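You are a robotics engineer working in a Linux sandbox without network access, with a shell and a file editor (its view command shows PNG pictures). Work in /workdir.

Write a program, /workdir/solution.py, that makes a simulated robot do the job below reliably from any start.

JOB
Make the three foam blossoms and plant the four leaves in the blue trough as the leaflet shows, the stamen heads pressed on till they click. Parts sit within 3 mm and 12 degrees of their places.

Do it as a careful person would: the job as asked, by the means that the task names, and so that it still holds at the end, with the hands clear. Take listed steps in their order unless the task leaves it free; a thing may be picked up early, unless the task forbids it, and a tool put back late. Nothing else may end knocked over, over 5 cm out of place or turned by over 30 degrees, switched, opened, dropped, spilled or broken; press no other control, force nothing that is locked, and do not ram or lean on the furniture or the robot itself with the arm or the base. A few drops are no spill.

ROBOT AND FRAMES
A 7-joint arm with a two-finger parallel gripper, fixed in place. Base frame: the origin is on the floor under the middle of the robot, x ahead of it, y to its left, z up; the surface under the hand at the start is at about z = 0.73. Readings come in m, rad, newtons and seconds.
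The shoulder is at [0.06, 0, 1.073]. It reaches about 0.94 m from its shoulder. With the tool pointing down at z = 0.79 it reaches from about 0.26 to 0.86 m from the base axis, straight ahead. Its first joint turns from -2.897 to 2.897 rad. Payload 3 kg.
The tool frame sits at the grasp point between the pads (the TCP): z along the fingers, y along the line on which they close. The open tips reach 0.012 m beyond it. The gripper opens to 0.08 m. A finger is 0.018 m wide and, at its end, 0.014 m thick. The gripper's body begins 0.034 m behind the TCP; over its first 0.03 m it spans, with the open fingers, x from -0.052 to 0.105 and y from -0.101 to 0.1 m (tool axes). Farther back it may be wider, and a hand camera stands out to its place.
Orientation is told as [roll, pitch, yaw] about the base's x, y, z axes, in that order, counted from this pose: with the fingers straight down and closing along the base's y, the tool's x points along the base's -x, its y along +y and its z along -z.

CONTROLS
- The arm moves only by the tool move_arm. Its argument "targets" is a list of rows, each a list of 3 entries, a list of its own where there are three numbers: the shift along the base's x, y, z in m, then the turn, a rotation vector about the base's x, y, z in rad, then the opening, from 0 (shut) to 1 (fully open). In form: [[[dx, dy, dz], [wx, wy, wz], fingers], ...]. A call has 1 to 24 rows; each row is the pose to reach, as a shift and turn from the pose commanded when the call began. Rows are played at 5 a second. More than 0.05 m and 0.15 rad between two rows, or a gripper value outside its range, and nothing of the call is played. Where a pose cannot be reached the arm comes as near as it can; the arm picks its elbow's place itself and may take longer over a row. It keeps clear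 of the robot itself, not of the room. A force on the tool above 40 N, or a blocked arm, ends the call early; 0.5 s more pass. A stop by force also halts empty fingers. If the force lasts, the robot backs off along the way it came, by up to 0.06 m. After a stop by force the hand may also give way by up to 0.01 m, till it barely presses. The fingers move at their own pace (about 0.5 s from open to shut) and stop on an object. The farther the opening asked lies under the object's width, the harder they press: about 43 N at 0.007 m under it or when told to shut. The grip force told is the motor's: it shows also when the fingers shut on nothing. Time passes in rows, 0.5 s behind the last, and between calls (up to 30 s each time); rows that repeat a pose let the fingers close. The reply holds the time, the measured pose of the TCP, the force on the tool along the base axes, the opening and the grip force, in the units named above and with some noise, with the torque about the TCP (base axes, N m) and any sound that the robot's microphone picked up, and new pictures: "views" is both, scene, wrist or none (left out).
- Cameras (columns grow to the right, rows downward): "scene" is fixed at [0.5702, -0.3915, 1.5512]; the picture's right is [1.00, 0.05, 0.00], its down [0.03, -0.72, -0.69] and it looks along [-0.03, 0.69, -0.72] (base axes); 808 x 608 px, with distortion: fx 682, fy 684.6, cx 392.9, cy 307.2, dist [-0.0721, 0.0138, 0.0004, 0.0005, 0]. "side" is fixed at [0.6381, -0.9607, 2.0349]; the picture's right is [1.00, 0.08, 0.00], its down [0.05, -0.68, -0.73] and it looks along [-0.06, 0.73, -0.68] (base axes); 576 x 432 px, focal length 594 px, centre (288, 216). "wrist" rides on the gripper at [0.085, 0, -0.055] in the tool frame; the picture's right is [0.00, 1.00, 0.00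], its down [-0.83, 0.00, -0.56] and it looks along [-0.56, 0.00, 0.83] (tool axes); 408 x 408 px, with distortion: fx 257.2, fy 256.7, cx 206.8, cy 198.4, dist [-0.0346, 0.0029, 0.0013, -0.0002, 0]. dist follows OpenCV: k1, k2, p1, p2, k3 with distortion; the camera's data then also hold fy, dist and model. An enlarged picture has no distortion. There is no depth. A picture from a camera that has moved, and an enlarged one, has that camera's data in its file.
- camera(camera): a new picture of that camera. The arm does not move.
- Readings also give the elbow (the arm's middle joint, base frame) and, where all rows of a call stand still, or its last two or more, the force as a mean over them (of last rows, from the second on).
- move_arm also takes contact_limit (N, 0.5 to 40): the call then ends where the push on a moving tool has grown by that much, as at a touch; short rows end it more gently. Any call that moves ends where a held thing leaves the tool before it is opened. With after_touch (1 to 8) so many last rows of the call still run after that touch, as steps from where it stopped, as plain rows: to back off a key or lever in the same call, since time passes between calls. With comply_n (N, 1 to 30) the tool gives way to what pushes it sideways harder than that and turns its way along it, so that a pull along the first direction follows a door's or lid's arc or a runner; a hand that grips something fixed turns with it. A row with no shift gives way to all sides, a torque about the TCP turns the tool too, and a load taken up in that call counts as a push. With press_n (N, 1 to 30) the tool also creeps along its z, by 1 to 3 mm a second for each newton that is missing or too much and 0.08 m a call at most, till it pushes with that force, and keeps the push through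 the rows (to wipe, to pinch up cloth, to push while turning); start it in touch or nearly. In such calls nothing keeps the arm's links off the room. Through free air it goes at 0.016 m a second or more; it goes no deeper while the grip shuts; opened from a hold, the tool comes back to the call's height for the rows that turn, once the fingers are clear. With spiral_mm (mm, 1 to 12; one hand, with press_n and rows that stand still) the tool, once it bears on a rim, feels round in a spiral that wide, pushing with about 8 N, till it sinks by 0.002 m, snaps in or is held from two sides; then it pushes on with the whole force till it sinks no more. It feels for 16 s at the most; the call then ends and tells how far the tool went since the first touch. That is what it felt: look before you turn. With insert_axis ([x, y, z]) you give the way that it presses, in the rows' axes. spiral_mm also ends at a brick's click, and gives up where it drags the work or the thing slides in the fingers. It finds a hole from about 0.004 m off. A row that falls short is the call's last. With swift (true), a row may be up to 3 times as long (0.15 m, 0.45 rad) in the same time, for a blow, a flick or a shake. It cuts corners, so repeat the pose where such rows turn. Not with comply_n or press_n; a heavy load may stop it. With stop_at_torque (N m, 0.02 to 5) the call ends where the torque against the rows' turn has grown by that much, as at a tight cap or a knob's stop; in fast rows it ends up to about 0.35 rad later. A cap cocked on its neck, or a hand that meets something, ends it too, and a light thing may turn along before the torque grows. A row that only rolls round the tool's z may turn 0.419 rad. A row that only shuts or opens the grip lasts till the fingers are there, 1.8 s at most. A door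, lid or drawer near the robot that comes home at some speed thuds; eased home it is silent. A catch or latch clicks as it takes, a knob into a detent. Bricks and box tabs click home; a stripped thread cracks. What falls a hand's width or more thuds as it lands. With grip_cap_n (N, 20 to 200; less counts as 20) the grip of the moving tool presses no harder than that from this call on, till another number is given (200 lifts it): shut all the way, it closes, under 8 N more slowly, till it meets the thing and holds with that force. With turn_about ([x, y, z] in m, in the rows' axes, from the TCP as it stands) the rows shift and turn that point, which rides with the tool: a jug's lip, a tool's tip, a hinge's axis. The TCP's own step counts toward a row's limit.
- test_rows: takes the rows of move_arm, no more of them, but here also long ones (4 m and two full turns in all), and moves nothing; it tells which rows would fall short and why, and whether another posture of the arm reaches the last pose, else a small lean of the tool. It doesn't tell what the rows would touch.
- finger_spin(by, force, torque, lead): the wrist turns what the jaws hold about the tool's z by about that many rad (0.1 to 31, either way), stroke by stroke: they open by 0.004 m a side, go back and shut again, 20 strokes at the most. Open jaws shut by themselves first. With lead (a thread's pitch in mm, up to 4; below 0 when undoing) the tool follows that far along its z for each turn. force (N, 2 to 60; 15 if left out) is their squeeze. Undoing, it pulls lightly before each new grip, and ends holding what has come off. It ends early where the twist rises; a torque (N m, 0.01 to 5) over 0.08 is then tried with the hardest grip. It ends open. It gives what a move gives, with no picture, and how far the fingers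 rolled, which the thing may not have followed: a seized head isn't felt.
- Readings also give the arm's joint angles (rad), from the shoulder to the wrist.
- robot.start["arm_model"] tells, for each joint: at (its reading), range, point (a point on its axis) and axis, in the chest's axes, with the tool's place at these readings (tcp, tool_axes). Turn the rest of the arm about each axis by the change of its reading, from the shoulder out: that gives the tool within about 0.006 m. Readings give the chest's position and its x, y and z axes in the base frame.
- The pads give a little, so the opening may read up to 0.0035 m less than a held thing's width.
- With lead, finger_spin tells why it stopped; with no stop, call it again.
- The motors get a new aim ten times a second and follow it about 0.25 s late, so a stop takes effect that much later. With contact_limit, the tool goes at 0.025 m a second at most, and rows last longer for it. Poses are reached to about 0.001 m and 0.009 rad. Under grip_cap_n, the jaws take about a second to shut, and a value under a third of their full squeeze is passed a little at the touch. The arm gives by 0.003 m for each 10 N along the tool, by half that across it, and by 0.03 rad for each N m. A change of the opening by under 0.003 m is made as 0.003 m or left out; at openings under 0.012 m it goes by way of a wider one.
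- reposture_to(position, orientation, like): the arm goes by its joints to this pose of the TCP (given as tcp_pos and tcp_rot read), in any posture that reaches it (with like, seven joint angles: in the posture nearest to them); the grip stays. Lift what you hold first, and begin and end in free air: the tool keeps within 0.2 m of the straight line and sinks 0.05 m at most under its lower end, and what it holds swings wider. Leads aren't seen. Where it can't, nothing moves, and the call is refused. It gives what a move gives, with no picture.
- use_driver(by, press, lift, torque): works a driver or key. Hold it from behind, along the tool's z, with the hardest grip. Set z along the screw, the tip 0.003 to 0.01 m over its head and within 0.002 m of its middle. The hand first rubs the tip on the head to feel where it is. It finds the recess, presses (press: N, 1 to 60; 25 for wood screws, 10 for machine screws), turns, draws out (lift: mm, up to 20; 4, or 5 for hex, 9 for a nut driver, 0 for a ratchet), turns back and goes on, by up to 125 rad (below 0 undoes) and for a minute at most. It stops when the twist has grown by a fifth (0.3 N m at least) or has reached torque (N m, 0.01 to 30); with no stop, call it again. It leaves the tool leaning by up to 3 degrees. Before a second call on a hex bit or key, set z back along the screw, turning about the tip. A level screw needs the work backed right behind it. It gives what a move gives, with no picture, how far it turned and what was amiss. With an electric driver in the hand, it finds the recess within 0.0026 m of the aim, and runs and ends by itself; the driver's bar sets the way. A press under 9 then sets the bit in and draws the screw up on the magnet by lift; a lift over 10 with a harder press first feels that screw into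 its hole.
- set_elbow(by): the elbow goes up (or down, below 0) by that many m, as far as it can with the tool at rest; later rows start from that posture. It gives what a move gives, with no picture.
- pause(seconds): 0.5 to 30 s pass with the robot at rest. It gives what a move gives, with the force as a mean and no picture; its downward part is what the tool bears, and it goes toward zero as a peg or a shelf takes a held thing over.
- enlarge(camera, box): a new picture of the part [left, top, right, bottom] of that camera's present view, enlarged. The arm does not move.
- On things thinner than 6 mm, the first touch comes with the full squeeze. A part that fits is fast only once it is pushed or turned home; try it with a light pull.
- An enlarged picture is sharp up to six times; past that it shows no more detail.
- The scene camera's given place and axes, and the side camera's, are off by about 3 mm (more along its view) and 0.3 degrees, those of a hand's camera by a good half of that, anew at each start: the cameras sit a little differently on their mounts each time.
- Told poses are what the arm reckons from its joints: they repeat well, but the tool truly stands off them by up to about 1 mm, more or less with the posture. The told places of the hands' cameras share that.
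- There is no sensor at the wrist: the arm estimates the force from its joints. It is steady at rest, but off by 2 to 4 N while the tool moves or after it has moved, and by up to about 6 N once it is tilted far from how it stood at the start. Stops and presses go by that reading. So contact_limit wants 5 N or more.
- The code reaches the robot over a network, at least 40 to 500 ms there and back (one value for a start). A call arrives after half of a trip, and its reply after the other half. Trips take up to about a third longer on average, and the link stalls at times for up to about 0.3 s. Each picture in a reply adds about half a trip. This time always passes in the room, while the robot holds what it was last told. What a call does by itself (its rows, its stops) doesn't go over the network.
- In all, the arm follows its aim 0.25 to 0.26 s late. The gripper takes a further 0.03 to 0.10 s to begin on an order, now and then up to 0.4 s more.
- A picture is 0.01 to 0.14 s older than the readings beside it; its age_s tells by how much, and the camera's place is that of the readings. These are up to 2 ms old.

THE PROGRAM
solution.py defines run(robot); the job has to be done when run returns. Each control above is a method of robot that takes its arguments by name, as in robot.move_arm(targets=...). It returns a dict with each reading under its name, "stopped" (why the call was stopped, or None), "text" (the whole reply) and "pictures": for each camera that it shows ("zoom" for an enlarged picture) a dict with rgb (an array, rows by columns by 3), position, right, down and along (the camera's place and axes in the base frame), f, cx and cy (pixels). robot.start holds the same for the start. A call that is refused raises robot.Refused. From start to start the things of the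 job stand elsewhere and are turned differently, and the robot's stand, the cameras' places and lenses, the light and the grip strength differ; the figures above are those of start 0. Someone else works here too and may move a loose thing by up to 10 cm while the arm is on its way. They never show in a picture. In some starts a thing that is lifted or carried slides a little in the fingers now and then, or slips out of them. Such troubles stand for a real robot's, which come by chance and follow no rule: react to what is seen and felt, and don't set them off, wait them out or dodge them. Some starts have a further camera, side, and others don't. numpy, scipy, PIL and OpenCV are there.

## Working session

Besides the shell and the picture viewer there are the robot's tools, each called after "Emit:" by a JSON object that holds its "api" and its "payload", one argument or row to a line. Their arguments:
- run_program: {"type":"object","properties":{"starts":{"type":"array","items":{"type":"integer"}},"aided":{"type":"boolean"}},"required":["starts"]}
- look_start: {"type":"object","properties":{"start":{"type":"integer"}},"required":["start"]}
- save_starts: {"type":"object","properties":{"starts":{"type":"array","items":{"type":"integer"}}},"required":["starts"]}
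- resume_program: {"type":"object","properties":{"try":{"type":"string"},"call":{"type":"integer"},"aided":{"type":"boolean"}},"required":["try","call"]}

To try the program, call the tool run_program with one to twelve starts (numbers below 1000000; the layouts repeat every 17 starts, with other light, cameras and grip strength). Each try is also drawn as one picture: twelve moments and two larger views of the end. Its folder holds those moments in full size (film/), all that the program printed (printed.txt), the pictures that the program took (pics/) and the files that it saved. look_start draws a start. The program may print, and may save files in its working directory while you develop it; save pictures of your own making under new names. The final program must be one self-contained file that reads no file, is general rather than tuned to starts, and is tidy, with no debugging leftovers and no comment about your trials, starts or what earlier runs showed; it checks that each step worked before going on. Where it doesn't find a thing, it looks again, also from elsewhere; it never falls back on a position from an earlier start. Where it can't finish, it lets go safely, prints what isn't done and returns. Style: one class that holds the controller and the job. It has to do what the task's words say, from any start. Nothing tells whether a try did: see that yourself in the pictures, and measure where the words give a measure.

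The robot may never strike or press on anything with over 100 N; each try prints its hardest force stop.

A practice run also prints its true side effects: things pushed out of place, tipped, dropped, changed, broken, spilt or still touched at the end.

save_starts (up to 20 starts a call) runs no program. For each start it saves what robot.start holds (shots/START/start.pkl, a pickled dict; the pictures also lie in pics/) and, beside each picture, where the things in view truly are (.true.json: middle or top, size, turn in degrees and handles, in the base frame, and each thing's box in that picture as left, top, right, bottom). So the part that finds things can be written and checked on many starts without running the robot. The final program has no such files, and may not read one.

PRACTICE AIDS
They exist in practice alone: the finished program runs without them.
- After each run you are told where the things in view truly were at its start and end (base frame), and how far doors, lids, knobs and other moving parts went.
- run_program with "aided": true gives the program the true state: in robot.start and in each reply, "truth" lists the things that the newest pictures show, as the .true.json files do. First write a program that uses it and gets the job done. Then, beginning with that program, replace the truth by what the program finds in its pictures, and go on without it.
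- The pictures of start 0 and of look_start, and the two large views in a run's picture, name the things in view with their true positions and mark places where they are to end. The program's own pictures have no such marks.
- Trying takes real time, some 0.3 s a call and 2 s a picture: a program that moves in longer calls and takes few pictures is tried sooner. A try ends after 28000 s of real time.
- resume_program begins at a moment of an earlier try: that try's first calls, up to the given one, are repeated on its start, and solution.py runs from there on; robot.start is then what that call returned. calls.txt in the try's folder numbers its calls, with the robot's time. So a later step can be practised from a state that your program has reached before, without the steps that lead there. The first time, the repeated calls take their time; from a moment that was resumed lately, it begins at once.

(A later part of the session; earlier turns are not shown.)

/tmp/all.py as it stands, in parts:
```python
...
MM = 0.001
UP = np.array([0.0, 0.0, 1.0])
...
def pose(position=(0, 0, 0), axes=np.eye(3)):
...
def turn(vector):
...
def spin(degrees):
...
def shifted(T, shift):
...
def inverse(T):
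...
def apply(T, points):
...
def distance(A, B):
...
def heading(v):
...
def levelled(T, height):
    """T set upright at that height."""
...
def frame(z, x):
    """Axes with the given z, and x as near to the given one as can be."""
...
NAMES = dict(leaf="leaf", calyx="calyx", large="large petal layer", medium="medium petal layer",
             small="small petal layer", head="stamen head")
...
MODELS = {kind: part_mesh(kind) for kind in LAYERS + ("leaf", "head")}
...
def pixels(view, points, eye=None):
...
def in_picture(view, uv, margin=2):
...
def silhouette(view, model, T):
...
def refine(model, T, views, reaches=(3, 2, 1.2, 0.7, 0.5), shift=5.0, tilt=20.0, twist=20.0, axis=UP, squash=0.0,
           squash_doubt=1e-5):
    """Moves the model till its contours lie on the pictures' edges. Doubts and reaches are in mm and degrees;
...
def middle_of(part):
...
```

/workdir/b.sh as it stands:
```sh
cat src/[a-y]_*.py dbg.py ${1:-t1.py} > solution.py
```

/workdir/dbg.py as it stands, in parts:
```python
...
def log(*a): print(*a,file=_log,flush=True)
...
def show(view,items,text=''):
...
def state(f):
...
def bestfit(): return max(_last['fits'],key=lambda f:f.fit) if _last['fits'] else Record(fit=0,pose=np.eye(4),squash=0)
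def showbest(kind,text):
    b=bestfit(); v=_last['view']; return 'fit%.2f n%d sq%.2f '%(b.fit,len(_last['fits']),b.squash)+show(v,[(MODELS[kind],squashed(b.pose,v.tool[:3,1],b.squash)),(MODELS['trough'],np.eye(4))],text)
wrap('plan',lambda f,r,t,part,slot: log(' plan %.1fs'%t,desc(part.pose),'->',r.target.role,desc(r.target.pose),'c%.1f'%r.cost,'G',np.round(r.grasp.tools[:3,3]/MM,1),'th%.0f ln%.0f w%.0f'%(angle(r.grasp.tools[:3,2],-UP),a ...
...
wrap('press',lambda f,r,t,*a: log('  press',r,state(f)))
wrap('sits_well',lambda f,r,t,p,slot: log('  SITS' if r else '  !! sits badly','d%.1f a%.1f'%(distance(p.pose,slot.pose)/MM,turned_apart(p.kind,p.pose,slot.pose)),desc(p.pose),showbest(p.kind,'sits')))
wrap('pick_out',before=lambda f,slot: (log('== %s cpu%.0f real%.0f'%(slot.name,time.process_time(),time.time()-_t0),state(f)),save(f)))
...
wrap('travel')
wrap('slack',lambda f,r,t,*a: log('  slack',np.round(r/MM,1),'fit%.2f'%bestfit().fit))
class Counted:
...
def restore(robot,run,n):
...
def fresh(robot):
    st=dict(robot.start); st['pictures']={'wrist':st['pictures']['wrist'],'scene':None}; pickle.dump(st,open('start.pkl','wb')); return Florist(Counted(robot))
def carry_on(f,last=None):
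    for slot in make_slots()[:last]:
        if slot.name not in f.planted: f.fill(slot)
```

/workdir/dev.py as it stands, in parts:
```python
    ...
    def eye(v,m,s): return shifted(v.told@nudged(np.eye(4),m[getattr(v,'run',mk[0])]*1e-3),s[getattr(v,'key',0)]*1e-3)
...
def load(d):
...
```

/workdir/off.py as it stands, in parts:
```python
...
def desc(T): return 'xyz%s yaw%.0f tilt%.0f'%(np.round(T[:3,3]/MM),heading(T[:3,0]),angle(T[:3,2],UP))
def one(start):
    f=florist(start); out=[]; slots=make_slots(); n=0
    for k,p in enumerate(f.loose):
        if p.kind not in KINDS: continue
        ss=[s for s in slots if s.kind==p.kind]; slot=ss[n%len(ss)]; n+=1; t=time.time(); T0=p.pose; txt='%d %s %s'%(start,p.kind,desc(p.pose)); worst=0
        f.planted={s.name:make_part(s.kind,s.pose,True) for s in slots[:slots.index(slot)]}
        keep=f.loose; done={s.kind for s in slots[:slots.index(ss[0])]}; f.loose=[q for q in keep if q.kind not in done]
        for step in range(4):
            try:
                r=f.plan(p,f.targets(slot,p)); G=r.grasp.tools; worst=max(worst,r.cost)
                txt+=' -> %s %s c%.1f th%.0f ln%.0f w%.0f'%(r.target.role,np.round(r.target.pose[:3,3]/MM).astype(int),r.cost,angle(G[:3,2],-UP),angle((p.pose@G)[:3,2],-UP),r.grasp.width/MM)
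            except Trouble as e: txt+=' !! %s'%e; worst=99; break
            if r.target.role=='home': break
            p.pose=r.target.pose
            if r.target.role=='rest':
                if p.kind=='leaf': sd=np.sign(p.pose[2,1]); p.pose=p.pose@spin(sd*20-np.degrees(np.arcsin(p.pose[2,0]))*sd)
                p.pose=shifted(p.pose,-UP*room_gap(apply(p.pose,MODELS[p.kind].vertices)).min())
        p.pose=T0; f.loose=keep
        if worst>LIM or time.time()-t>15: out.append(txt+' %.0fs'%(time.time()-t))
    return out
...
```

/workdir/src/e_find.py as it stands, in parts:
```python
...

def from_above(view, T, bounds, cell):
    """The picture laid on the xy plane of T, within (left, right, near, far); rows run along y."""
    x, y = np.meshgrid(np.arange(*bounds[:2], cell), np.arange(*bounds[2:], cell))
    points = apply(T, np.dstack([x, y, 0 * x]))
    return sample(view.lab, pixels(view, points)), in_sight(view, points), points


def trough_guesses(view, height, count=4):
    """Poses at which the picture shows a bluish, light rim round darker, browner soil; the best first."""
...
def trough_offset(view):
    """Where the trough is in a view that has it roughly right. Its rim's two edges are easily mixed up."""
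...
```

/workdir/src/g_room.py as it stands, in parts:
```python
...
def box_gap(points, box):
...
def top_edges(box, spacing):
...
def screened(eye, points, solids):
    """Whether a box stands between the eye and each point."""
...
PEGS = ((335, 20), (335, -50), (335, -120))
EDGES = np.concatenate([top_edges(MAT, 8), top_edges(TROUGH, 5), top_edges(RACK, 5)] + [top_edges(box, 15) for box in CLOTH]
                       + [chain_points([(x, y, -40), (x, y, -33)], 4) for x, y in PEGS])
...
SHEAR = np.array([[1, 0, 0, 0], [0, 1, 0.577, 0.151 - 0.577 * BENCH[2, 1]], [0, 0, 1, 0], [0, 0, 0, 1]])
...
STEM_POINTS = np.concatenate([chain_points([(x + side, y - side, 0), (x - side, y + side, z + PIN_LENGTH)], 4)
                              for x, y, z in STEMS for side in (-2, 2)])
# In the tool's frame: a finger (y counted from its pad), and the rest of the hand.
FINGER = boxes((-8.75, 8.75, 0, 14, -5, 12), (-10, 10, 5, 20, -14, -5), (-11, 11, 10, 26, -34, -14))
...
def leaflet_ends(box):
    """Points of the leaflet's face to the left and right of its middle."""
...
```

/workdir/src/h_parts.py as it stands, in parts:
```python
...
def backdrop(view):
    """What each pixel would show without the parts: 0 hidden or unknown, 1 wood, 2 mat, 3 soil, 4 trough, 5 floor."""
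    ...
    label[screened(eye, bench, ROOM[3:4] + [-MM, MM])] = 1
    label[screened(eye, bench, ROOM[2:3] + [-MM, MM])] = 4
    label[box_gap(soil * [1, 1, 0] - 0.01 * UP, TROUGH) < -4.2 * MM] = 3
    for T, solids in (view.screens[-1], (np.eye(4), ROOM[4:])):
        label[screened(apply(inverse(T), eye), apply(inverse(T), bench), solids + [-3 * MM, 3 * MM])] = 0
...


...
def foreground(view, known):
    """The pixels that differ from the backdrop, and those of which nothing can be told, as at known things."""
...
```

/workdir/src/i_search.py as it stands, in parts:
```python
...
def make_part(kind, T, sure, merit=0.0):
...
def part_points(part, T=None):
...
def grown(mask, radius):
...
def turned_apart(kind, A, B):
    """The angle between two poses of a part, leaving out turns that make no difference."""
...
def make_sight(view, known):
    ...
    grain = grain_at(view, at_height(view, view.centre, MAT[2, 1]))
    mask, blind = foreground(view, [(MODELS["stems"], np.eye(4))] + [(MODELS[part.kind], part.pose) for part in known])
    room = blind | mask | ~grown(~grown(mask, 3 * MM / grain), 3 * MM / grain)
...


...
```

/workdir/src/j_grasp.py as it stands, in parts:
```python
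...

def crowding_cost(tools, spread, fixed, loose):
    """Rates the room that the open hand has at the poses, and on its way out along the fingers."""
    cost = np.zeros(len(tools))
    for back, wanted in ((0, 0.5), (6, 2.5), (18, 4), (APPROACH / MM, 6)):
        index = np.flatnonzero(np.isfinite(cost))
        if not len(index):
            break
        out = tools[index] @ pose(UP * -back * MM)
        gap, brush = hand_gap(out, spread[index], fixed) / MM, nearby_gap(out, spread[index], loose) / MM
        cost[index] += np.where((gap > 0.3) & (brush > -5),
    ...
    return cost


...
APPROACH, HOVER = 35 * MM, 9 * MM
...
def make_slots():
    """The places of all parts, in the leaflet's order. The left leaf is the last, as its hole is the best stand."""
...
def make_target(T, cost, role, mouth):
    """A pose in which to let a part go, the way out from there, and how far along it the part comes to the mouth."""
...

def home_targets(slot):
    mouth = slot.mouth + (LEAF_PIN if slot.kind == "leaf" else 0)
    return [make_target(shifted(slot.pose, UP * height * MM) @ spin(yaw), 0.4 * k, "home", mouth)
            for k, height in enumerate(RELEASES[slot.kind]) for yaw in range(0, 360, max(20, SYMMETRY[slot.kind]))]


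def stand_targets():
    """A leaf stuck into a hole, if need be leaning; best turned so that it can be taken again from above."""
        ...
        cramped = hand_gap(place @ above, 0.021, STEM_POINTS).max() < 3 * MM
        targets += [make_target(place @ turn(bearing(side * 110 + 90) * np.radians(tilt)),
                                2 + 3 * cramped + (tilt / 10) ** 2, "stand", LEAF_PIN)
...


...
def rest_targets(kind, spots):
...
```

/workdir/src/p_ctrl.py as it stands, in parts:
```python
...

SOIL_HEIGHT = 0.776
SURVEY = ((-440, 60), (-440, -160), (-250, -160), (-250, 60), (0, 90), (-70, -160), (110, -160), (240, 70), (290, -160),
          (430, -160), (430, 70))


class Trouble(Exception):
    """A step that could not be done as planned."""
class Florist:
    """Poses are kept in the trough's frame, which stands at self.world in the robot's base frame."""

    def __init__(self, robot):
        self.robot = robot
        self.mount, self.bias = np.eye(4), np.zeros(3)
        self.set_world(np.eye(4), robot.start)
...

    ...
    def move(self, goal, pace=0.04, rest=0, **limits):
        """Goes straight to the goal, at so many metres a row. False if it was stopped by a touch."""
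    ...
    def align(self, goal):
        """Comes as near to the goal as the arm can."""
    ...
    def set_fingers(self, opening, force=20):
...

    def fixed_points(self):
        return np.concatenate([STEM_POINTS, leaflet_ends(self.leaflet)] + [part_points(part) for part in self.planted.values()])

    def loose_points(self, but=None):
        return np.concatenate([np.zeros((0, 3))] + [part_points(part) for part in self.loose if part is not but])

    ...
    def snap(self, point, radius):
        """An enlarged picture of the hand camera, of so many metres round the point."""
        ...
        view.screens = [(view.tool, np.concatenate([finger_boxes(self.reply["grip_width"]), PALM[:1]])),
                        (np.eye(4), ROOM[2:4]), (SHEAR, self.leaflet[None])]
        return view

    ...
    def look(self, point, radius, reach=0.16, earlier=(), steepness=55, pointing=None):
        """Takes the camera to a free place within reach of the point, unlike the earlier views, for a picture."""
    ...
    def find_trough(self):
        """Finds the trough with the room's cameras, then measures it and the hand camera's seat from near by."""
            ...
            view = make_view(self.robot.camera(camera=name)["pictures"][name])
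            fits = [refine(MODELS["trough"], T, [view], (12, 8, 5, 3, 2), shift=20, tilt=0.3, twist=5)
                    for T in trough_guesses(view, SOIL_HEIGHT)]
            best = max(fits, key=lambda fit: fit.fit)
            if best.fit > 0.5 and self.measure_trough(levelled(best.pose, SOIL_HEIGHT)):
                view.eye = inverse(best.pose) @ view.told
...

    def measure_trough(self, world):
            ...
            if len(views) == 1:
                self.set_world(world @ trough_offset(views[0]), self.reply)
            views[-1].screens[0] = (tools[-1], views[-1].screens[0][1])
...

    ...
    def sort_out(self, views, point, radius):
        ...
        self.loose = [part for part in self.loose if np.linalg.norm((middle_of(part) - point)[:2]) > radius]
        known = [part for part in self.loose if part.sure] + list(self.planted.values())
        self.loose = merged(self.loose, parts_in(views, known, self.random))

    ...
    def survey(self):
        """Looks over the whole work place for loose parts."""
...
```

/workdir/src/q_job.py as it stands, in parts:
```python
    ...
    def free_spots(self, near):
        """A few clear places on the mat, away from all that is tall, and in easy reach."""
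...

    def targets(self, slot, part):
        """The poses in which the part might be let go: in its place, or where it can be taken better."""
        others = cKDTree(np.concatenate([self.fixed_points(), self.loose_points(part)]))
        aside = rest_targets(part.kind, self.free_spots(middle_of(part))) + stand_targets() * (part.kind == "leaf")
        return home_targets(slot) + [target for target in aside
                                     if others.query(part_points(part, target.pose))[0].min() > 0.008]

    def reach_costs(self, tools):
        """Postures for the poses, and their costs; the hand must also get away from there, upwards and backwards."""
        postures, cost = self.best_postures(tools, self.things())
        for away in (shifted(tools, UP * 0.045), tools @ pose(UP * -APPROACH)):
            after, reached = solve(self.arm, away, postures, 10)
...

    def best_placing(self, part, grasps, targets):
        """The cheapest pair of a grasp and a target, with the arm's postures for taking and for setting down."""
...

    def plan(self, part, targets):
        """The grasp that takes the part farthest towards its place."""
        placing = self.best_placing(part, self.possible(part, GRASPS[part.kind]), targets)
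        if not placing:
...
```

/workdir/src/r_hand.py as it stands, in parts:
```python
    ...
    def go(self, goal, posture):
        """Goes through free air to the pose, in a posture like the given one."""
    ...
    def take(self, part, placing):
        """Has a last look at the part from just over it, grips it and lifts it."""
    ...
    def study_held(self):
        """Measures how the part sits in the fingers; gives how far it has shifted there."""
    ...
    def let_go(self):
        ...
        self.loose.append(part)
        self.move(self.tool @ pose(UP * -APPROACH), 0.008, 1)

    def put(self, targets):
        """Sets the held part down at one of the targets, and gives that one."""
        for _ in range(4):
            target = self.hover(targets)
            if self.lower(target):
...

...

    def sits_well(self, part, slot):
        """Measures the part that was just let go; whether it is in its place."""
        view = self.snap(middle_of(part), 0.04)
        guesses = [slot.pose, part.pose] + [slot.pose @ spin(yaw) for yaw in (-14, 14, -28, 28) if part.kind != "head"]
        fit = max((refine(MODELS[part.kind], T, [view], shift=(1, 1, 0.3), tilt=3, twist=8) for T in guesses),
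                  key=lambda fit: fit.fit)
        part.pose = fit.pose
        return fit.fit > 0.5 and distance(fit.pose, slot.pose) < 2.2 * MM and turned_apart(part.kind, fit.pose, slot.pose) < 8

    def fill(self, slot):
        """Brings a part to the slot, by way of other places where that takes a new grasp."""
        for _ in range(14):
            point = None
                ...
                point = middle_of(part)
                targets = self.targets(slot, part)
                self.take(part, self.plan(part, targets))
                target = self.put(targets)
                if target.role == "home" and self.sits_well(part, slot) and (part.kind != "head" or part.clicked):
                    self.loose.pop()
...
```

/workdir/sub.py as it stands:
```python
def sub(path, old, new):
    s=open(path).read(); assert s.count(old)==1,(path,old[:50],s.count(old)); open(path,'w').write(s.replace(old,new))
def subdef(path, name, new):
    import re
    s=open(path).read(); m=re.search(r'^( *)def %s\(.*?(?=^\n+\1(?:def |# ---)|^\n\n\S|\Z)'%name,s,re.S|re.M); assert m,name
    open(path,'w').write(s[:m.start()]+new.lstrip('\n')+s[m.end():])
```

View /workdir/v/a.png

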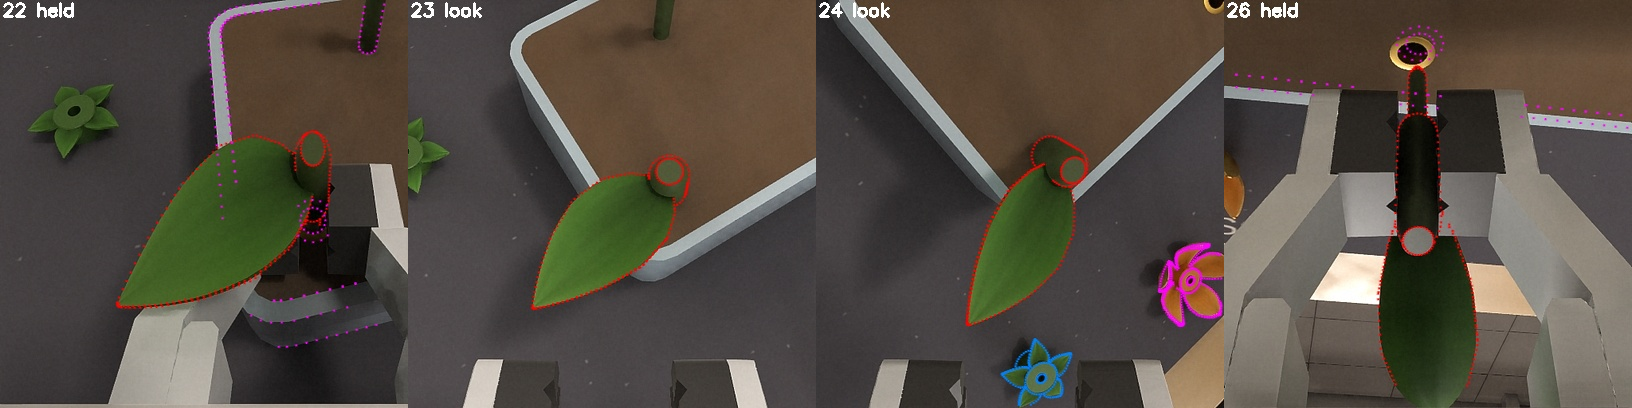

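```bash
cd /workdir && for s in 0 1 12 16; do echo "start $s"; grep "slack\|hover stand\|^==" runs/030_start$s/log.txt | sed 's/ cpu.*#/ #/; s/ t[0-9]* tcp.*//; s/  */ /g; s/hover stand xyz/ST/; s/slack//; s/ yaw.*tilt/ t/' | head -22 | tr '\n' ' ' | cut -c1-900; echo; done; python - <<'E'
from dev import *
for s,p in ((1,[0.609, 0.236, 0.779]),(0,[0.683, 0.309, 0.779]),(12,[0.395, 0.326, 0.779]),(16,[0.586, 0.2, 0.779])):
    d=pickle.load(open(sorted(glob.glob('runs/030_start%d/s*[0-9].pkl'%s))[1],'rb')); q=d['planted']['leaf 4']
    print(s,apply(inverse(d['world']),p)/MM, middle_of(q)/MM, heading(d['world'][:3,0]))
E
```

```text
start 0
== leaf 4 #82 == leaf 4 #121 == leaf 4 #154   [-0.4 0. 0. ] fit0.95  ST[-123.5 -30.3 8.8] t12.0   [-0.1 -0. -0.1] fit0.94  ST[-124.1 -30.2 6.9] t9.0 == leaf 4 #205   [-0. 0. 0.] fit0.49  ST[125. -30. 0.5] t0.0 == leaf 4 #241   [ 0. 0. -0.] fit0.28 == leaf 3 #282   [-0. 0. 0.] fit0.35  ST[-124.2 -30.1 8.9] t5.0   [-0. 0. 0.] fit0.39  ST[-125. -30. 8.9] t0.0   [-0. 0. -0.] fit0.36  ST[-125. -30. 8.9] t0.0   [ 0. 0. -0.] fit0.35  ST[-125. -30. 9.] t0.0 == leaf 3 #366 

start 1
== leaf 4 #88   [ 0.2 -0.3 0.1] fit0.96 == leaf 3 #126   [ 0.1 -0. -0.1] fit0.98  ST[-124.9 -29.2 9. ] t5.0 == leaf 3 #171   [0. 0. 0.] fit0.32   [ 0. -0. 0.] fit0.32   [-0. -0. 0.] fit0.37  ST[-125. -30. 0.8] t0.0   [-0. -0. 0.] fit0.36  ST[-125. -30. 0.8] t0.0 == leaf 3 #253 == leaf 3 #292   [-0. -0. -0.] fit0.46  ST[-124.3 -29.6 8.7] t5.0   [-0. -0. -0.] fit0.48  ST[-123.8 -29.3 8.7] t9.0   [-0. -0. -0.] fit0.47  ST[-123.8 -29.3 8.5] t9.0   [-0. -0. -0.] fit0.44  ST[-123.8 -29.3 8.6] t9.0 

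start 12
== leaf 4 #82   [0.4 0. 0.1] fit0.96 == leaf 3 #120   [-0.3 -0. -0.1] fit0.97  ST[-125.3 -29.3 8.3] t5.0   [-0.1 0. -0.1] fit0.98  ST[-125.1 -29.3 6.9] t5.0   [-0. -0.1 0.1] fit0.96  ST[-125. -29.3 8.5] t5.0   [-0.1 -0.3 -0.2] fit0.97  ST[-125.1 -30.3 7.4] t0.0 == leaf 3 #225   [-0. -0. -0.3] fit0.97  ST[ 45. -30. 7.9] t0.0 == leaf 3 #260   [-0. 0. 0.] fit0.17  ST[-124.3 -30.1 8.5] t5.0   [-0. 0. -0.] fit0.15  ST[-122.7 -30.4 8.3] t16.0   [-0. 0. -0.] fit0.14  ST[-122.7 -30.4 8.2] t16.0   [-0. -0. -0.] fit0.14 

start 16
== leaf 4 #80   [-0.4 0.2 0.2] fit0.91  ST[124.6 -29.8 0.7] t0.0 == leaf 4 #122   [-0.1 -0.2 0.3] fit0.96 == leaf 3 #162   [-0.2 0.3 0.3] fit0.90   [-0.4 0.5 0.3] fit0.97   [-0.1 0.4 0.3] fit0.92   [-0.1 0.3 0.3] fit0.97 == leaf 3 #234   [-0.3 -0.1 0.3] fit0.93  ST[-123.7 -29.2 9.1] t12.0   [-0.1 -0.1 0.4] fit0.94  ST[-123.6 -29.2 8.8] t12.0 == leaf 3 #281   [-0. -0. -0.] fit0.21  ST[-44.1 -27.7 8.7] t16.0   [ 0. -0. -0.] fit0.17  ST[-45.6 -29.3 10.4] t5.0 == leaf 3 #355   [ 0.8 -0.9 -0.3] fit0.64 

1 [143.6953 -46.419    3.3381] [145.3646 -44.8451   3.3053] -44.957759836882694Traceback (most recent call last):
  File "<stdin>", line 3, in <module>
KeyError: 'leaf 4'
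```

```bash
cd /workdir
cat > t1.py <<'E'
def run(robot):
    f=restore(robot,'030_start1',171); f.robot.n=169; f.opening=0; p=np.array([-125,-30,15])*MM
    def pic(t):
        v=f.snap(p,.07)
        b=max((refine(MODELS['trough'],pose((x*MM,y*MM,0)),[v],(3,2,1.2,.7,.5),shift=1.5,tilt=.01,twist=.5) for x in (-3,0,3) for y in (-6,-3,0,3)),key=lambda r:r.fit)
        log(t,state(f),'trough',np.round((apply(b.pose,p)-p)/MM,1),'%.2f'%b.fit); show(v,[(MODELS['trough'],np.eye(4))],t)
    pic('held')
    f.set_fingers(.013); pic('13')
    f.set_fingers(.021); pic('21')
    for k in range(6):
        f.move(f.tool@pose(UP*-.006),.003,1); pic('back%d'%k)
E
sh b.sh
```

```text
(no output)
```

Emit:
{"api": "resume_program", "payload": {
  "try": "030_start1",
  "call": 169
}}

```text
start 1: the program ran to its end; ended at 260 s after 18 calls; force stops 0; side effects: blossom leaf is still touched; picture: runs/031_start1/film.png
truly, at the start (base frame, m): calyx middle [0.326, 0.41, 0.742], turned 12.0 degrees; large petal layer middle [0.19, 0.544, 0.742], turned -45.0 degrees; medium petal layer middle [0.24, 0.477, 0.743], turned -63.0 degrees; small petal layer middle [0.367, 0.335, 0.744], turned 9.0 degrees; calyx middle [0.424, 0.537, 0.742], turned -71.0 degrees; large petal layer middle [0.174, 0.669, 0.736], turned 41.0 degrees; medium petal layer middle [0.321, 0.549, 0.743], turned -11.0 degrees; small petal layer middle [0.432, 0.289, 0.744], turned -2.0 degrees; calyx middle [0.649, 0.378, 0.742], turned -117.0 degrees; large petal layer middle [0.263, 0.754, 0.736], turned 100.0 degrees; medium petal layer middle [0.418, 0.654, 0.743], turned -35.0 degrees; small petal layer middle [0.512, 0.24, 0.744], turned -44.0 degrees; leaf pick middle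 [0.697, 0.246, 0.744], turned -74.0 degrees; leaf pick middle [0.741, -0.04, 0.745], turned 78.0 degrees; leaf pick middle [0.614, 0.02, 0.748], turned 43.0 degrees; leaf pick middle [0.861, 0.256, 0.751], turned 141.0 degrees
truly, at the end (base frame, m): calyx middle [0.326, 0.41, 0.742], turned 12.0 degrees; large petal layer middle [0.19, 0.544, 0.742], turned -45.0 degrees; medium petal layer middle [0.24, 0.477, 0.743], turned -63.0 degrees; small petal layer middle [0.367, 0.335, 0.744], turned 9.0 degrees; calyx middle [0.424, 0.537, 0.742], turned -71.0 degrees; large petal layer middle [0.174, 0.669, 0.736], turned 41.0 degrees; medium petal layer middle [0.321, 0.549, 0.743], turned -11.0 degrees; small petal layer middle [0.432, 0.289, 0.744], turned -2.0 degrees; calyx middle [0.649, 0.378, 0.742], turned -117.0 degrees; large petal layer middle [0.263, 0.754, 0.736], turned 100.0 degrees; medium petal layer middle [0.418, 0.654, 0.743], turned -35.0 degrees; small petal layer middle [0.512, 0.24, 0.744], turned -44.0 degrees; leaf pick middle [0.611, 0.236, 0.779], turned -82.0 degrees; leaf pick middle [0.741, -0.04, 0.745], turned 78.0 degrees; leaf pick middle [0.407, 0.438, 0.784], turned 180.0 degrees; leaf pick middle [0.861, 0.256, 0.751], turned 141.0 degrees
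```

```bash
cd /workdir && cat runs/031_start1/log.txt | cut -c1-150; cd runs/031_start1; python ../../mont.py ../../v/a.png 5 0.8 d00[1-9].jpg
```

```text
held #170 t242 tcp[-125.9  -37.1   12. ] ln76 w6.2 g18.7 F[-1.8  3.1  1.2] trough [ 0.4 -0.1  0.1] 0.89
13 #172 t245 tcp[-125.9  -37.1   12. ] ln76 w13.2 g0.0 F[-1.9  3.2  1.3] trough [ 0.4 -0.1  0.1] 0.90
21 #174 t248 tcp[-125.9  -37.1   12. ] ln76 w21.3 g0.0 F[-2.   3.3  1.2] trough [ 0.4 -0.1  0.1] 0.92
back0 #176 t250 tcp[-127.4  -42.5   12.9] ln76 w21.3 g0.1 F[-1.6  4.   0.4] trough [ 0.1  0.  -0. ] 0.90
back1 #178 t252 tcp[-129.2  -48.5   15.1] ln76 w21.3 g0.0 F[-1.5  2.5 -0.1] trough [ 0.2  0.2 -0.2] 0.91
back2 #180 t254 tcp[-130.2  -53.9   16.9] ln76 w21.3 g0.1 F[-2.   2.8 -0.3] trough [ 0.1  0.  -0.1] 0.88
back3 #182 t256 tcp[-131.   -59.6   17.8] ln75 w21.3 g0.0 F[-2.3  1.9 -0.4] trough [ 0.2  0.  -0. ] 0.86
back4 #184 t258 tcp[-132.8  -65.6   19.4] ln76 w21.3 g0.0 F[-1.8  3.5  0.3] trough [ 0.3 -0.   0.2] 0.85
back5 #186 t260 tcp[-133.5  -71.4   21. ] ln76 w21.3 g0.0 F[-1.3  3.  -1.6] trough [0.1 0.  0.1] 0.84
```

View /workdir/v/a.png

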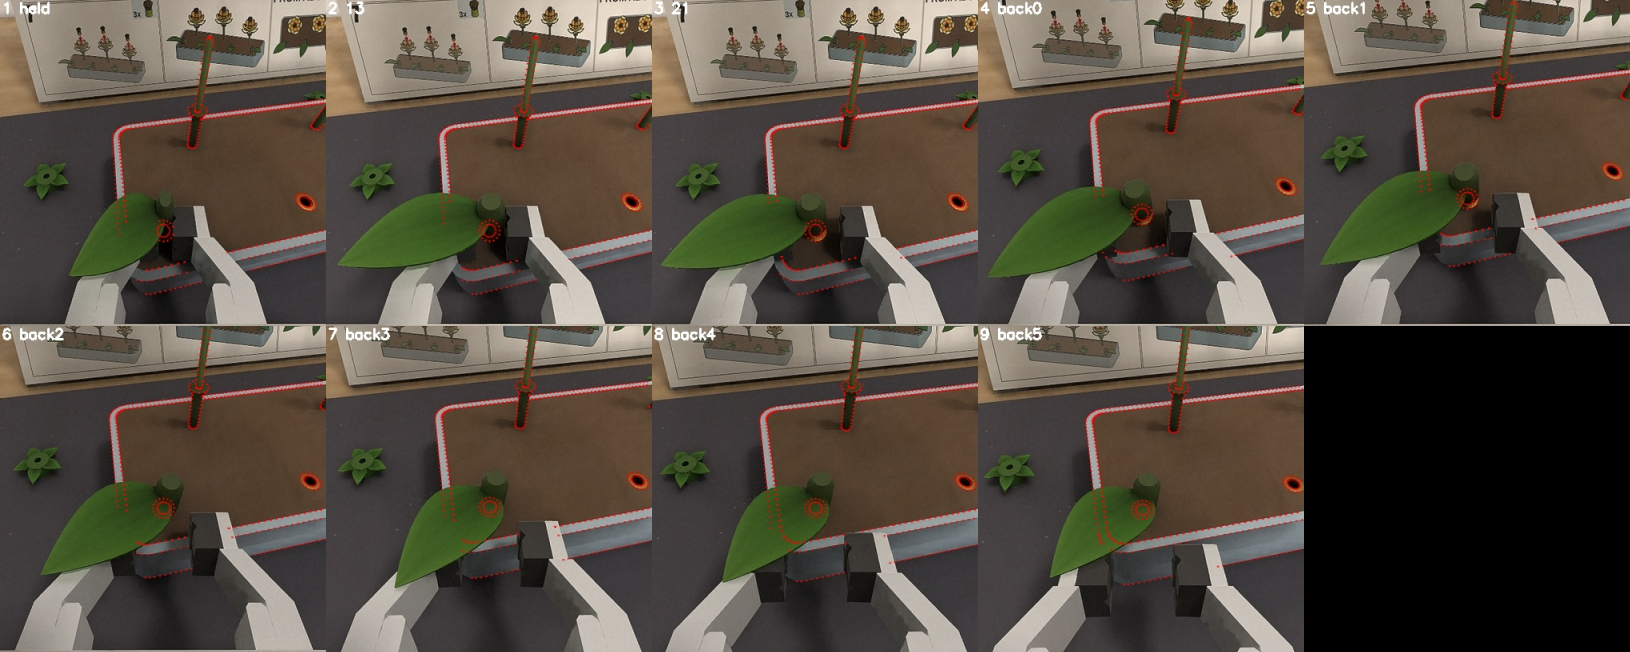

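```bash
cd /workdir && python - <<'E'
from sub import *
# retreat
sub('src/j_grasp.py','''def crowding_cost(tools, spread, fixed, loose):
    """Rates the room that the open hand has at the poses, and on its way out along the fingers."""
    cost = np.zeros(len(tools))
    for back, wanted in ((0, 0.5), (6, 2.5), (18, 4), (APPROACH / MM, 6)):
        index = np.flatnonzero(np.isfinite(cost))
        if not len(index):
            break
        out = tools[index] @ pose(UP * -back * MM)
''','''def backed_off(tools, share=1.0):
    """The poses drawn back along the fingers: twice as far if these lie low, as then a leaf's blade may rest on them."""
    out = np.array(tools)
    out[..., :3, 3] -= out[..., :3, 2] * share * APPROACH * (1 + (out[..., 2:3, 2] > -0.5))
    return out


def crowding_cost(tools, spread, fixed, loose):
    """Rates the room that the open hand has at the poses, and on its way out along the fingers."""
    cost = np.zeros(len(tools))
    for share, wanted in ((0, 0.5), (0.17, 2.5), (0.5, 4), (1, 6)):
        index = np.flatnonzero(np.isfinite(cost))
        if not len(index):
            break
        out = backed_off(tools[index], share)
''')
sub('src/q_job.py','tools @ pose(UP * -APPROACH)):','backed_off(tools)):')
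sub('src/r_hand.py','self.move(self.tool @ pose(UP * -APPROACH), 0.008, 1)','self.move(backed_off(self.tool), 0.008, 1)')
# trough tracking
sub('src/p_ctrl.py','''    """Poses are kept in the trough's frame, which stands at self.world in the robot's base frame."""''',
'''    """Poses are kept in the frame in which the trough was found, which stands at self.world in the robot's base frame."""''')
sub('src/p_ctrl.py','self.mount, self.bias = np.eye(4), np.zeros(3)','self.trough, self.mount, self.bias = np.eye(4), np.eye(4), np.zeros(3)')
subdef('src/p_ctrl.py','fixed_points','''
    def fixed_points(self):
        return np.concatenate([apply(self.trough, TROUGH_POINTS), leaflet_ends(self.leaflet)]
                              + [part_points(part) for part in self.planted.values()])
''')
sub('src/g_room.py','''EDGES = np.concatenate([top_edges(MAT, 8), top_edges(TROUGH, 5), top_edges(RACK, 5)] + [top_edges(box, 15) for box in CLOTH]''','''EDGES = np.concatenate([top_edges(MAT, 8), top_edges(RACK, 5)] + [top_edges(box, 15) for box in CLOTH]''')
sub('src/g_room.py','''# In the tool's frame: a finger''','''TROUGH_POINTS = np.concatenate([STEM_POINTS, top_edges(TROUGH, 5)])
# In the tool's frame: a finger''')
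sub('src/p_ctrl.py','''                        (np.eye(4), ROOM[2:4]), (SHEAR, self.leaflet[None])]''','''                        (self.trough, TROUGH[None]), (np.eye(4), RACK[None]), (SHEAR, self.leaflet[None])]''')
sub('src/h_parts.py','''    label[screened(eye, bench, ROOM[2:3] + [-MM, MM])] = 4
    label[box_gap(soil * [1, 1, 0] - 0.01 * UP, TROUGH) < -4.2 * MM] = 3
''','''    to_trough = inverse(view.screens[1][0])
    label[screened(apply(to_trough, eye), apply(to_trough, bench), ROOM[2:3] + [-MM, MM])] = 4
    label[box_gap(apply(to_trough, soil) * [1, 1, 0] - 0.01 * UP, TROUGH) < -4.2 * MM] = 3
''')
sub('src/i_search.py','foreground(view, [(MODELS["stems"], np.eye(4))] + [(MODELS[part.kind], part.pose) for part in known])','foreground(view, [(MODELS[part.kind], part.pose) for part in known])')
sub('src/p_ctrl.py','''        known = [part for part in self.loose if part.sure] + list(self.planted.values())
''','''        known = [make_part("stems", self.trough, True), *self.planted.values()] + [part for part in self.loose if part.sure]
''')
subdef('src/p_ctrl.py','slack','''
    def trough_view(self, view):
        """The view with the parts left out that might be mistaken for the trough's edges."""
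        for part in self.loose + list(self.planted.values()) + [self.held] * bool(self.held):
            if in_picture(view, pixels(view, part_points(part))).any():
                view.covered |= grown(silhouette(view, MODELS[part.kind], part.pose), 5)
        view.screens[1] = (self.trough, TROUGH[None] + [6 * MM, -6 * MM])
        return view

    def slack(self, point):
        """How far the trough stands off its reckoned place, which differs a little with the arm's posture;
        None if it isn't there."""
        view = self.trough_view(self.snap(point, 0.11))
        fit = refine(MODELS["trough"], self.trough, [view], (2, 1.2, 0.7, 0.5), shift=0.6, tilt=0.01, twist=0.01)
        return fit.pose[:3, 3] - self.trough[:3, 3] if fit.fit > 0.7 and distance(fit.pose, self.trough) < 1.5 * MM else None

    def follow_trough(self):
        """Measures the trough anew, as it stands loose, and takes along what is in it."""
        views = []
        for reach in (0.3, 0.22):
            views.append(self.trough_view(self.look(self.trough[:3, 3], 0.17, reach, views, 60)))
        guess = trough_near(views[0], self.trough)
        if guess.fit < 0.7:
            guess = trough_near(views[0], inverse(self.world) @ spotted_trough(views[0], self.world).pose)
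        fit = refine(MODELS["trough"], levelled(guess.pose, 0), views, shift=1, tilt=0.01, twist=0.5)
        if fit.fit < 0.6:
            raise Trouble("the trough was lost from sight")
        shift = levelled(fit.pose, 0) @ inverse(self.trough)
        for part in self.planted.values():
            part.pose = shift @ part.pose
        self.trough = shift @ self.trough
''')
subdef('src/e_find.py','trough_offset','''
def spotted_trough(view, world):
    """The trough's best fit, in the base frame, anywhere in a view whose own frame stands at world."""
    view = Record(**{**vars(view), "eye": world @ view.eye, "screens": [(world @ T, box) for T, box in view.screens[:1]]})
    best = max((refine(MODELS["trough"], T, [view], (12, 8, 5, 3, 2), shift=20, tilt=0.3, twist=5)
                for T in trough_guesses(view, SOIL_HEIGHT)), key=lambda fit: fit.fit)
    return best


def trough_near(view, T):
    """The trough's best fit in a view that has it roughly at T. Its rim's two edges are easily mixed up."""
    shifts = np.arange(-15, 16, 5) * MM
    return max((refine(MODELS["trough"], T @ pose((x, y, 0)), [view], (4, 3, 2, 1.2), shift=1.5, tilt=0.05, twist=1)
                for x in shifts for y in shifts), key=lambda fit: fit.fit)
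''')
sub('src/e_find.py','''    best = max((refine(MODELS["trough"], T, [view], (12, 8, 5, 3, 2), shift=20, tilt=0.3, twist=5)
                for T in trough_guesses(view, SOIL_HEIGHT)), key=lambda fit: fit.fit)
    return best
''','''    return max((refine(MODELS["trough"], T, [view], (12, 8, 5, 3, 2), shift=20, tilt=0.3, twist=5)
                for T in trough_guesses(view, SOIL_HEIGHT)), key=lambda fit: fit.fit)
''')
sub('src/e_find.py','''def from_above(''','''SOIL_HEIGHT = 0.776


def from_above(''')
sub('src/p_ctrl.py','SOIL_HEIGHT = 0.776\n','')
sub('src/p_ctrl.py','''            fits = [refine(MODELS["trough"], T, [view], (12, 8, 5, 3, 2), shift=20, tilt=0.3, twist=5)
                    for T in trough_guesses(view, SOIL_HEIGHT)]
            best = max(fits, key=lambda fit: fit.fit)
''','''            best = spotted_trough(view, np.eye(4))
''')
sub('src/p_ctrl.py','world @ trough_offset(views[0])','world @ levelled(trough_near(views[0], np.eye(4)).pose, 0)')
subdef('src/q_job.py','targets','''
    def targets(self, slot, part):
        """The poses in which the part might be let go: in its place, or where it can be taken better."""
        others = cKDTree(np.concatenate([self.fixed_points(), self.loose_points(part)]))
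        aside = rest_targets(part.kind, part.spots) + (stand_targets(self.trough) if part.kind == "leaf" else [])
        return home_targets(slot, self.trough) + [
            target for target in aside if others.query(part_points(part, target.pose))[0].min() > 0.008]
''')
sub('src/j_grasp.py','def home_targets(slot):','def home_targets(slot, trough):')
sub('src/j_grasp.py','make_target(shifted(slot.pose, UP','make_target(shifted(trough @ slot.pose, UP')
sub('src/j_grasp.py','def stand_targets():','def stand_targets(trough):')
sub('src/j_grasp.py','make_target(place @ turn(bearing','make_target(trough @ place @ turn(bearing')
subdef('src/r_hand.py','hover','''
    def hover(self, slot):
        """Brings the held part over the best target that its seat in the fingers allows."""
        part, measured = self.held, False
        for tries_left in range(5, -1, -1):
            grasp = Record(tools=inverse(part.in_hand)[None], cost=np.zeros(1), spread=part.grasp.spread[None])
            placing = self.best_placing(part, grasp, self.targets(slot, part))
            if not placing:
                raise Trouble(f"no way to set the {NAMES[part.kind]} down")
            target = placing.target
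            self.go(shifted(target.pose, target.way * (target.rise + HOVER)) @ inverse(part.in_hand), placing.last)
            if self.study_held() > 2 * MM and tries_left:
                continue
            slack = np.zeros(3) if target.role == "rest" else self.slack(target.pose[:3, 3])
            if slack is not None or measured or not tries_left:
                break
            self.follow_trough()
            measured = True
        target.pose = shifted(target.pose, np.zeros(3) if slack is None else slack)
        self.align(shifted(target.pose, target.way * (target.rise + HOVER)) @ inverse(part.in_hand))
        return target
''')
sub('src/r_hand.py','''    def put(self, targets):
        """Sets the held part down at one of the targets, and gives that one."""
        for _ in range(4):
            target = self.hover(targets)''','''    def put(self, slot):
        """Sets the held part down in the slot or on its way there, and gives the target."""
        for _ in range(4):
            target = self.hover(slot)''')
sub('src/r_hand.py','''                targets = self.targets(slot, part)
                self.take(part, self.plan(part, targets))
                target = self.put(targets)
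''','''                self.take(part, self.plan(part, slot))
                target = self.put(slot)
''')
sub('src/q_job.py','''    def plan(self, part, targets):
        """The grasp that takes the part farthest towards its place."""
''','''    def plan(self, part, slot):
        """The grasp that takes the part farthest towards its place."""
        part.spots = self.free_spots(middle_of(part))
        targets = self.targets(slot, part)
''')
sub('off.py','r=f.plan(p,f.targets(slot,p))','r=f.plan(p,slot)')
subdef('src/r_hand.py','sits_well','''
    def sits_well(self, part, slot):
        """Measures the part that was just let go; whether it is in its place."""
        slack = self.slack(middle_of(part))
        place = shifted(self.trough @ slot.pose, np.zeros(3) if slack is None else slack)
        view = self.snap(middle_of(part), 0.04)
        guesses = [place, part.pose] + [place @ spin(yaw) for yaw in (-14, 14, -28, 28) if part.kind != "head"]
        fit = max((refine(MODELS[part.kind], T, [view], shift=(1, 1, 0.3), tilt=3, twist=8) for T in guesses),
                  key=lambda fit: fit.fit)
        part.pose = fit.pose
        return fit.fit > 0.5 and distance(fit.pose, place) < 2.2 * MM and turned_apart(part.kind, fit.pose, place) < 9
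''')
sub('dbg.py',"log('  slack',np.round(r/MM,1),'fit%.2f'%bestfit().fit))","log('  slack',np.round(r/MM,1),'fit%.2f'%bestfit().fit) if r is not None else log('  NO SLACK',np.round(bestfit().pose[:3,3]/MM,1),showbest('trough','slack')))\nwrap('follow_trough',lambda f,r,t: log('  TROUGH',desc(f.trough)))")
sub('dbg.py',"(MODELS['trough'],np.eye(4))],text)","(MODELS['trough'],v.screens[1][0])],text)")
sub('dbg.py',"distance(p.pose,slot.pose)/MM,turned_apart(p.kind,p.pose,slot.pose)","distance(p.pose,f.trough@slot.pose)/MM,turned_apart(p.kind,p.pose,f.trough@slot.pose)")
sub('dbg.py',"""    for slot in make_slots()[:last]:
        if slot.name not in f.planted: f.fill(slot)""","""    try:
        for slot in make_slots()[first:last]:
            if slot.name not in f.planted: f.fill(slot)
    except Trouble as e: log('GAVE UP',e); print('GAVE UP',e)
    log('END',len(f.planted),state(f)); print('planted',len(f.planted))""")
sub('dbg.py',"def carry_on(f,last=None):","def carry_on(f,last=None,first=0):")
E
cat > t1.py <<'E'
def run(robot):
    f=fresh(robot); f.find_trough(); f.survey(); carry_on(f)
E
sh b.sh; python off.py leaf 0 12
```

```text
{'calyx': 840, 'large': 840, 'medium': 840, 'small': 840, 'leaf': 13502, 'head': 21096}
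12 leaf xyz[179.  79. -21.] yaw-45 tilt25 -> home [125 -30   0] c1.1 th0 ln25 w12 1s
12 leaf xyz[ 221. -119.  -22.] yaw-156 tilt30 -> stand [-125  -30    0] c4.2 th20 ln11 w12 -> home [ 45 -30   0] c1.5 th0 ln0 w12 1s
12 leaf xyz[328.  95. -31.] yaw168 tilt91 -> stand [-125  -30    8] c8.1 th80 ln11 w12 -> home [-45 -30   0] c1.3 th0 ln0 w12 1s
12 leaf xyz[417. -13. -40.] yaw-75 tilt90 -> stand [-124  -30    9] c8.7 th70 ln20 w12 -> home [-125  -30    0] c1.1 th0 ln5 w12 2s
```

```bash
cd /workdir && cat t1.py && sh b.sh && python -m py_compile solution.py && grep -c "follow_trough\|backed_off" solution.py && ls runs | tail -3
```

```text
def run(robot):
    f=fresh(robot); f.find_trough(); f.survey(); carry_on(f)
7
030_start12
030_start16
031_start1
```

Emit:
{"api": "run_program", "payload": {
  "starts": [1,12,16]
}}

```text
start 1: the program ran to its end; ended at 1656 s after 1211 calls; force stops 0; side effects: none; picture: runs/032_start1/film.png
truly, at the start (base frame, m): calyx middle [0.326, 0.41, 0.742], turned 12.0 degrees; large petal layer middle [0.19, 0.544, 0.742], turned -45.0 degrees; medium petal layer middle [0.24, 0.477, 0.743], turned -63.0 degrees; small petal layer middle [0.367, 0.335, 0.744], turned 9.0 degrees; calyx middle [0.424, 0.537, 0.742], turned -71.0 degrees; large petal layer middle [0.174, 0.669, 0.736], turned 41.0 degrees; medium petal layer middle [0.321, 0.549, 0.743], turned -11.0 degrees; small petal layer middle [0.432, 0.289, 0.744], turned -2.0 degrees; calyx middle [0.649, 0.378, 0.742], turned -117.0 degrees; large petal layer middle [0.263, 0.754, 0.736], turned 100.0 degrees; medium petal layer middle [0.418, 0.654, 0.743], turned -35.0 degrees; small petal layer middle [0.512, 0.24, 0.744], turned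 -44.0 degrees; leaf pick middle [0.697, 0.246, 0.744], turned -74.0 degrees; leaf pick middle [0.741, -0.04, 0.745], turned 78.0 degrees; leaf pick middle [0.614, 0.02, 0.748], turned 43.0 degrees; leaf pick middle [0.861, 0.256, 0.751], turned 141.0 degrees
truly, at the end (base frame, m): calyx middle [0.624, 0.317, 0.812], turned -44.0 degrees; large petal layer middle [0.488, 0.452, 0.824], turned -116.0 degrees; medium petal layer middle [0.624, 0.318, 0.832], turned -80.0 degrees; small petal layer middle [0.489, 0.454, 0.84], turned 27.0 degrees; calyx middle [0.487, 0.453, 0.812], turned 174.0 degrees; large petal layer middle [0.624, 0.318, 0.824], turned -43.0 degrees; medium petal layer middle [0.49, 0.454, 0.832], turned -8.0 degrees; small petal layer middle [0.624, 0.319, 0.84], turned 26.0 degrees; calyx middle [0.555, 0.384, 0.83], turned -117.0 degrees; large petal layer middle [0.557, 0.387, 0.842], turned 26.0 degrees; medium petal layer middle [0.557, 0.385, 0.85], turned -81.0 degrees; small petal layer middle [0.556, 0.385, 0.858], turned -46.0 degrees; leaf pick middle [0.611, 0.236, 0.779], turned -81.0 degrees; leaf pick middle [0.405, 0.439, 0.779], turned 178.0 degrees; leaf pick middle [0.538, 0.295, 0.779], turned -120.0 degrees; leaf pick middle [0.465, 0.369, 0.779], turned -150.0 degrees
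GAVE UP the stamen head of blossom 1 could not be put in place
planted 16

start 12: the program ran to its end; ended at 1789 s after 1474 calls; force stops 0; side effects: none; picture: runs/032_start12/film.png
truly, at the start (base frame, m): calyx middle [0.135, 0.528, 0.742], turned -45.0 degrees; large petal layer middle [0.009, 0.779, 0.736], turned -48.0 degrees; medium petal layer middle [0.036, 0.566, 0.743], turned 22.0 degrees; small petal layer middle [0.181, 0.567, 0.744], turned 112.0 degrees; calyx middle [0.391, 0.613, 0.742], turned -54.0 degrees; large petal layer middle [0.081, 0.718, 0.742], turned -20.0 degrees; medium petal layer middle [0.085, 0.471, 0.739], turned 90.0 degrees; small petal layer middle [0.238, 0.451, 0.744], turned 32.0 degrees; calyx middle [0.429, 0.573, 0.742], turned -148.0 degrees; large petal layer middle [-0.016, 0.66, 0.742], turned 3.0 degrees; medium petal layer middle [0.117, 0.613, 0.743], turned -137.0 degrees; small petal layer middle [0.335, 0.34, 0.744], turned 178.0 degrees; leaf pick middle [0.655, 0.333, 0.751], turned 123.0 degrees; leaf pick middle [0.414, 0.244, 0.743], turned 159.0 degrees; leaf pick middle [0.545, 0.381, 0.746], turned -91.0 degrees; leaf pick middle [0.634, 0.155, 0.745], turned -120.0 degrees
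truly, at the end (base frame, m): calyx middle [0.447, 0.425, 0.812], turned -38.0 degrees; large petal layer middle [0.38, 0.491, 0.842], turned -44.0 degrees; medium petal layer middle [0.447, 0.426, 0.832], turned -9.0 degrees; small petal layer middle [0.311, 0.56, 0.84], turned 102.0 degrees; calyx middle [0.311, 0.558, 0.812], turned -118.0 degrees; large petal layer middle [0.447, 0.424, 0.824], turned -46.0 degrees; medium petal layer middle [0.38, 0.493, 0.85], turned -7.0 degrees; small petal layer middle [0.379, 0.493, 0.858], turned 32.0 degrees; calyx middle [0.378, 0.491, 0.83], turned -118.0 degrees; large petal layer middle [0.313, 0.558, 0.824], turned -44.0 degrees; medium petal layer middle [0.311, 0.559, 0.832], turned -153.0 degrees; small petal layer middle [0.445, 0.425, 0.84], turned -179.0 degrees; leaf pick middle [0.362, 0.401, 0.779], turned -119.0 degrees; leaf pick middle [0.435, 0.342, 0.779], turned -81.0 degrees; leaf pick middle [0.228, 0.545, 0.779], turned 176.0 degrees; leaf pick middle [0.288, 0.475, 0.779], turned -150.0 degrees
planted 19

start 16: the program ran to its end; ended at 3329 s after 2516 calls; force stops 1, the hardest at 40 N; side effects: none; picture: runs/032_start16/film.png
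truly, at the start (base frame, m): calyx middle [0.349, 0.468, 0.742], turned 81.0 degrees; large petal layer middle [0.2, 0.485, 0.742], turned 137.0 degrees; medium petal layer middle [0.326, 0.686, 0.743], turned -30.0 degrees; small petal layer middle [0.334, 0.355, 0.744], turned -162.0 degrees; calyx middle [0.401, 0.53, 0.742], turned 1.0 degrees; large petal layer middle [0.137, 0.53, 0.742], turned 140.0 degrees; medium petal layer middle [0.138, 0.417, 0.739], turned 89.0 degrees; small petal layer middle [0.416, 0.261, 0.744], turned 88.0 degrees; calyx middle [0.636, 0.335, 0.742], turned 102.0 degrees; large petal layer middle [0.171, 0.652, 0.736], turned 23.0 degrees; medium petal layer middle [0.405, 0.644, 0.738], turned -154.0 degrees; small petal layer middle [0.482, 0.217, 0.744], turned -94.0 degrees; leaf pick middle [0.544, 0.092, 0.743], turned 152.0 degrees; leaf pick middle [0.644, -0.044, 0.745], turned 163.0 degrees; leaf pick middle [0.676, 0.224, 0.743], turned 144.0 degrees; leaf pick middle [0.789, 0.198, 0.751], turned -11.0 degrees
truly, at the end (base frame, m): calyx middle [0.46, 0.42, 0.812], turned 110.0 degrees; large petal layer middle [0.46, 0.419, 0.824], turned 132.0 degrees; medium petal layer middle [0.53, 0.352, 0.85], turned -8.0 degrees; small petal layer middle [0.46, 0.419, 0.84], turned -178.0 degrees; calyx middle [0.598, 0.284, 0.812], turned -45.0 degrees; large petal layer middle [0.597, 0.287, 0.824], turned 95.0 degrees; medium petal layer middle [0.598, 0.286, 0.832], turned -7.0 degrees; small petal layer middle [0.528, 0.353, 0.858], turned 100.0 degrees; calyx middle [0.529, 0.354, 0.83], turned 99.0 degrees; large petal layer middle [0.53, 0.351, 0.842], turned -44.0 degrees; medium petal layer middle [0.46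, 0.418, 0.832], turned -126.0 degrees; small petal layer middle [0.597, 0.285, 0.84], turned -44.0 degrees; leaf pick middle [0.378, 0.406, 0.779], turned 171.0 degrees; leaf pick middle [0.512, 0.261, 0.779], turned -119.0 degrees; leaf pick middle [0.583, 0.202, 0.779], turned -87.0 degrees; leaf pick middle [0.439, 0.333, 0.779], turned -149.0 degrees
GAVE UP the stamen head of blossom 1 could not be put in place
planted 16
```

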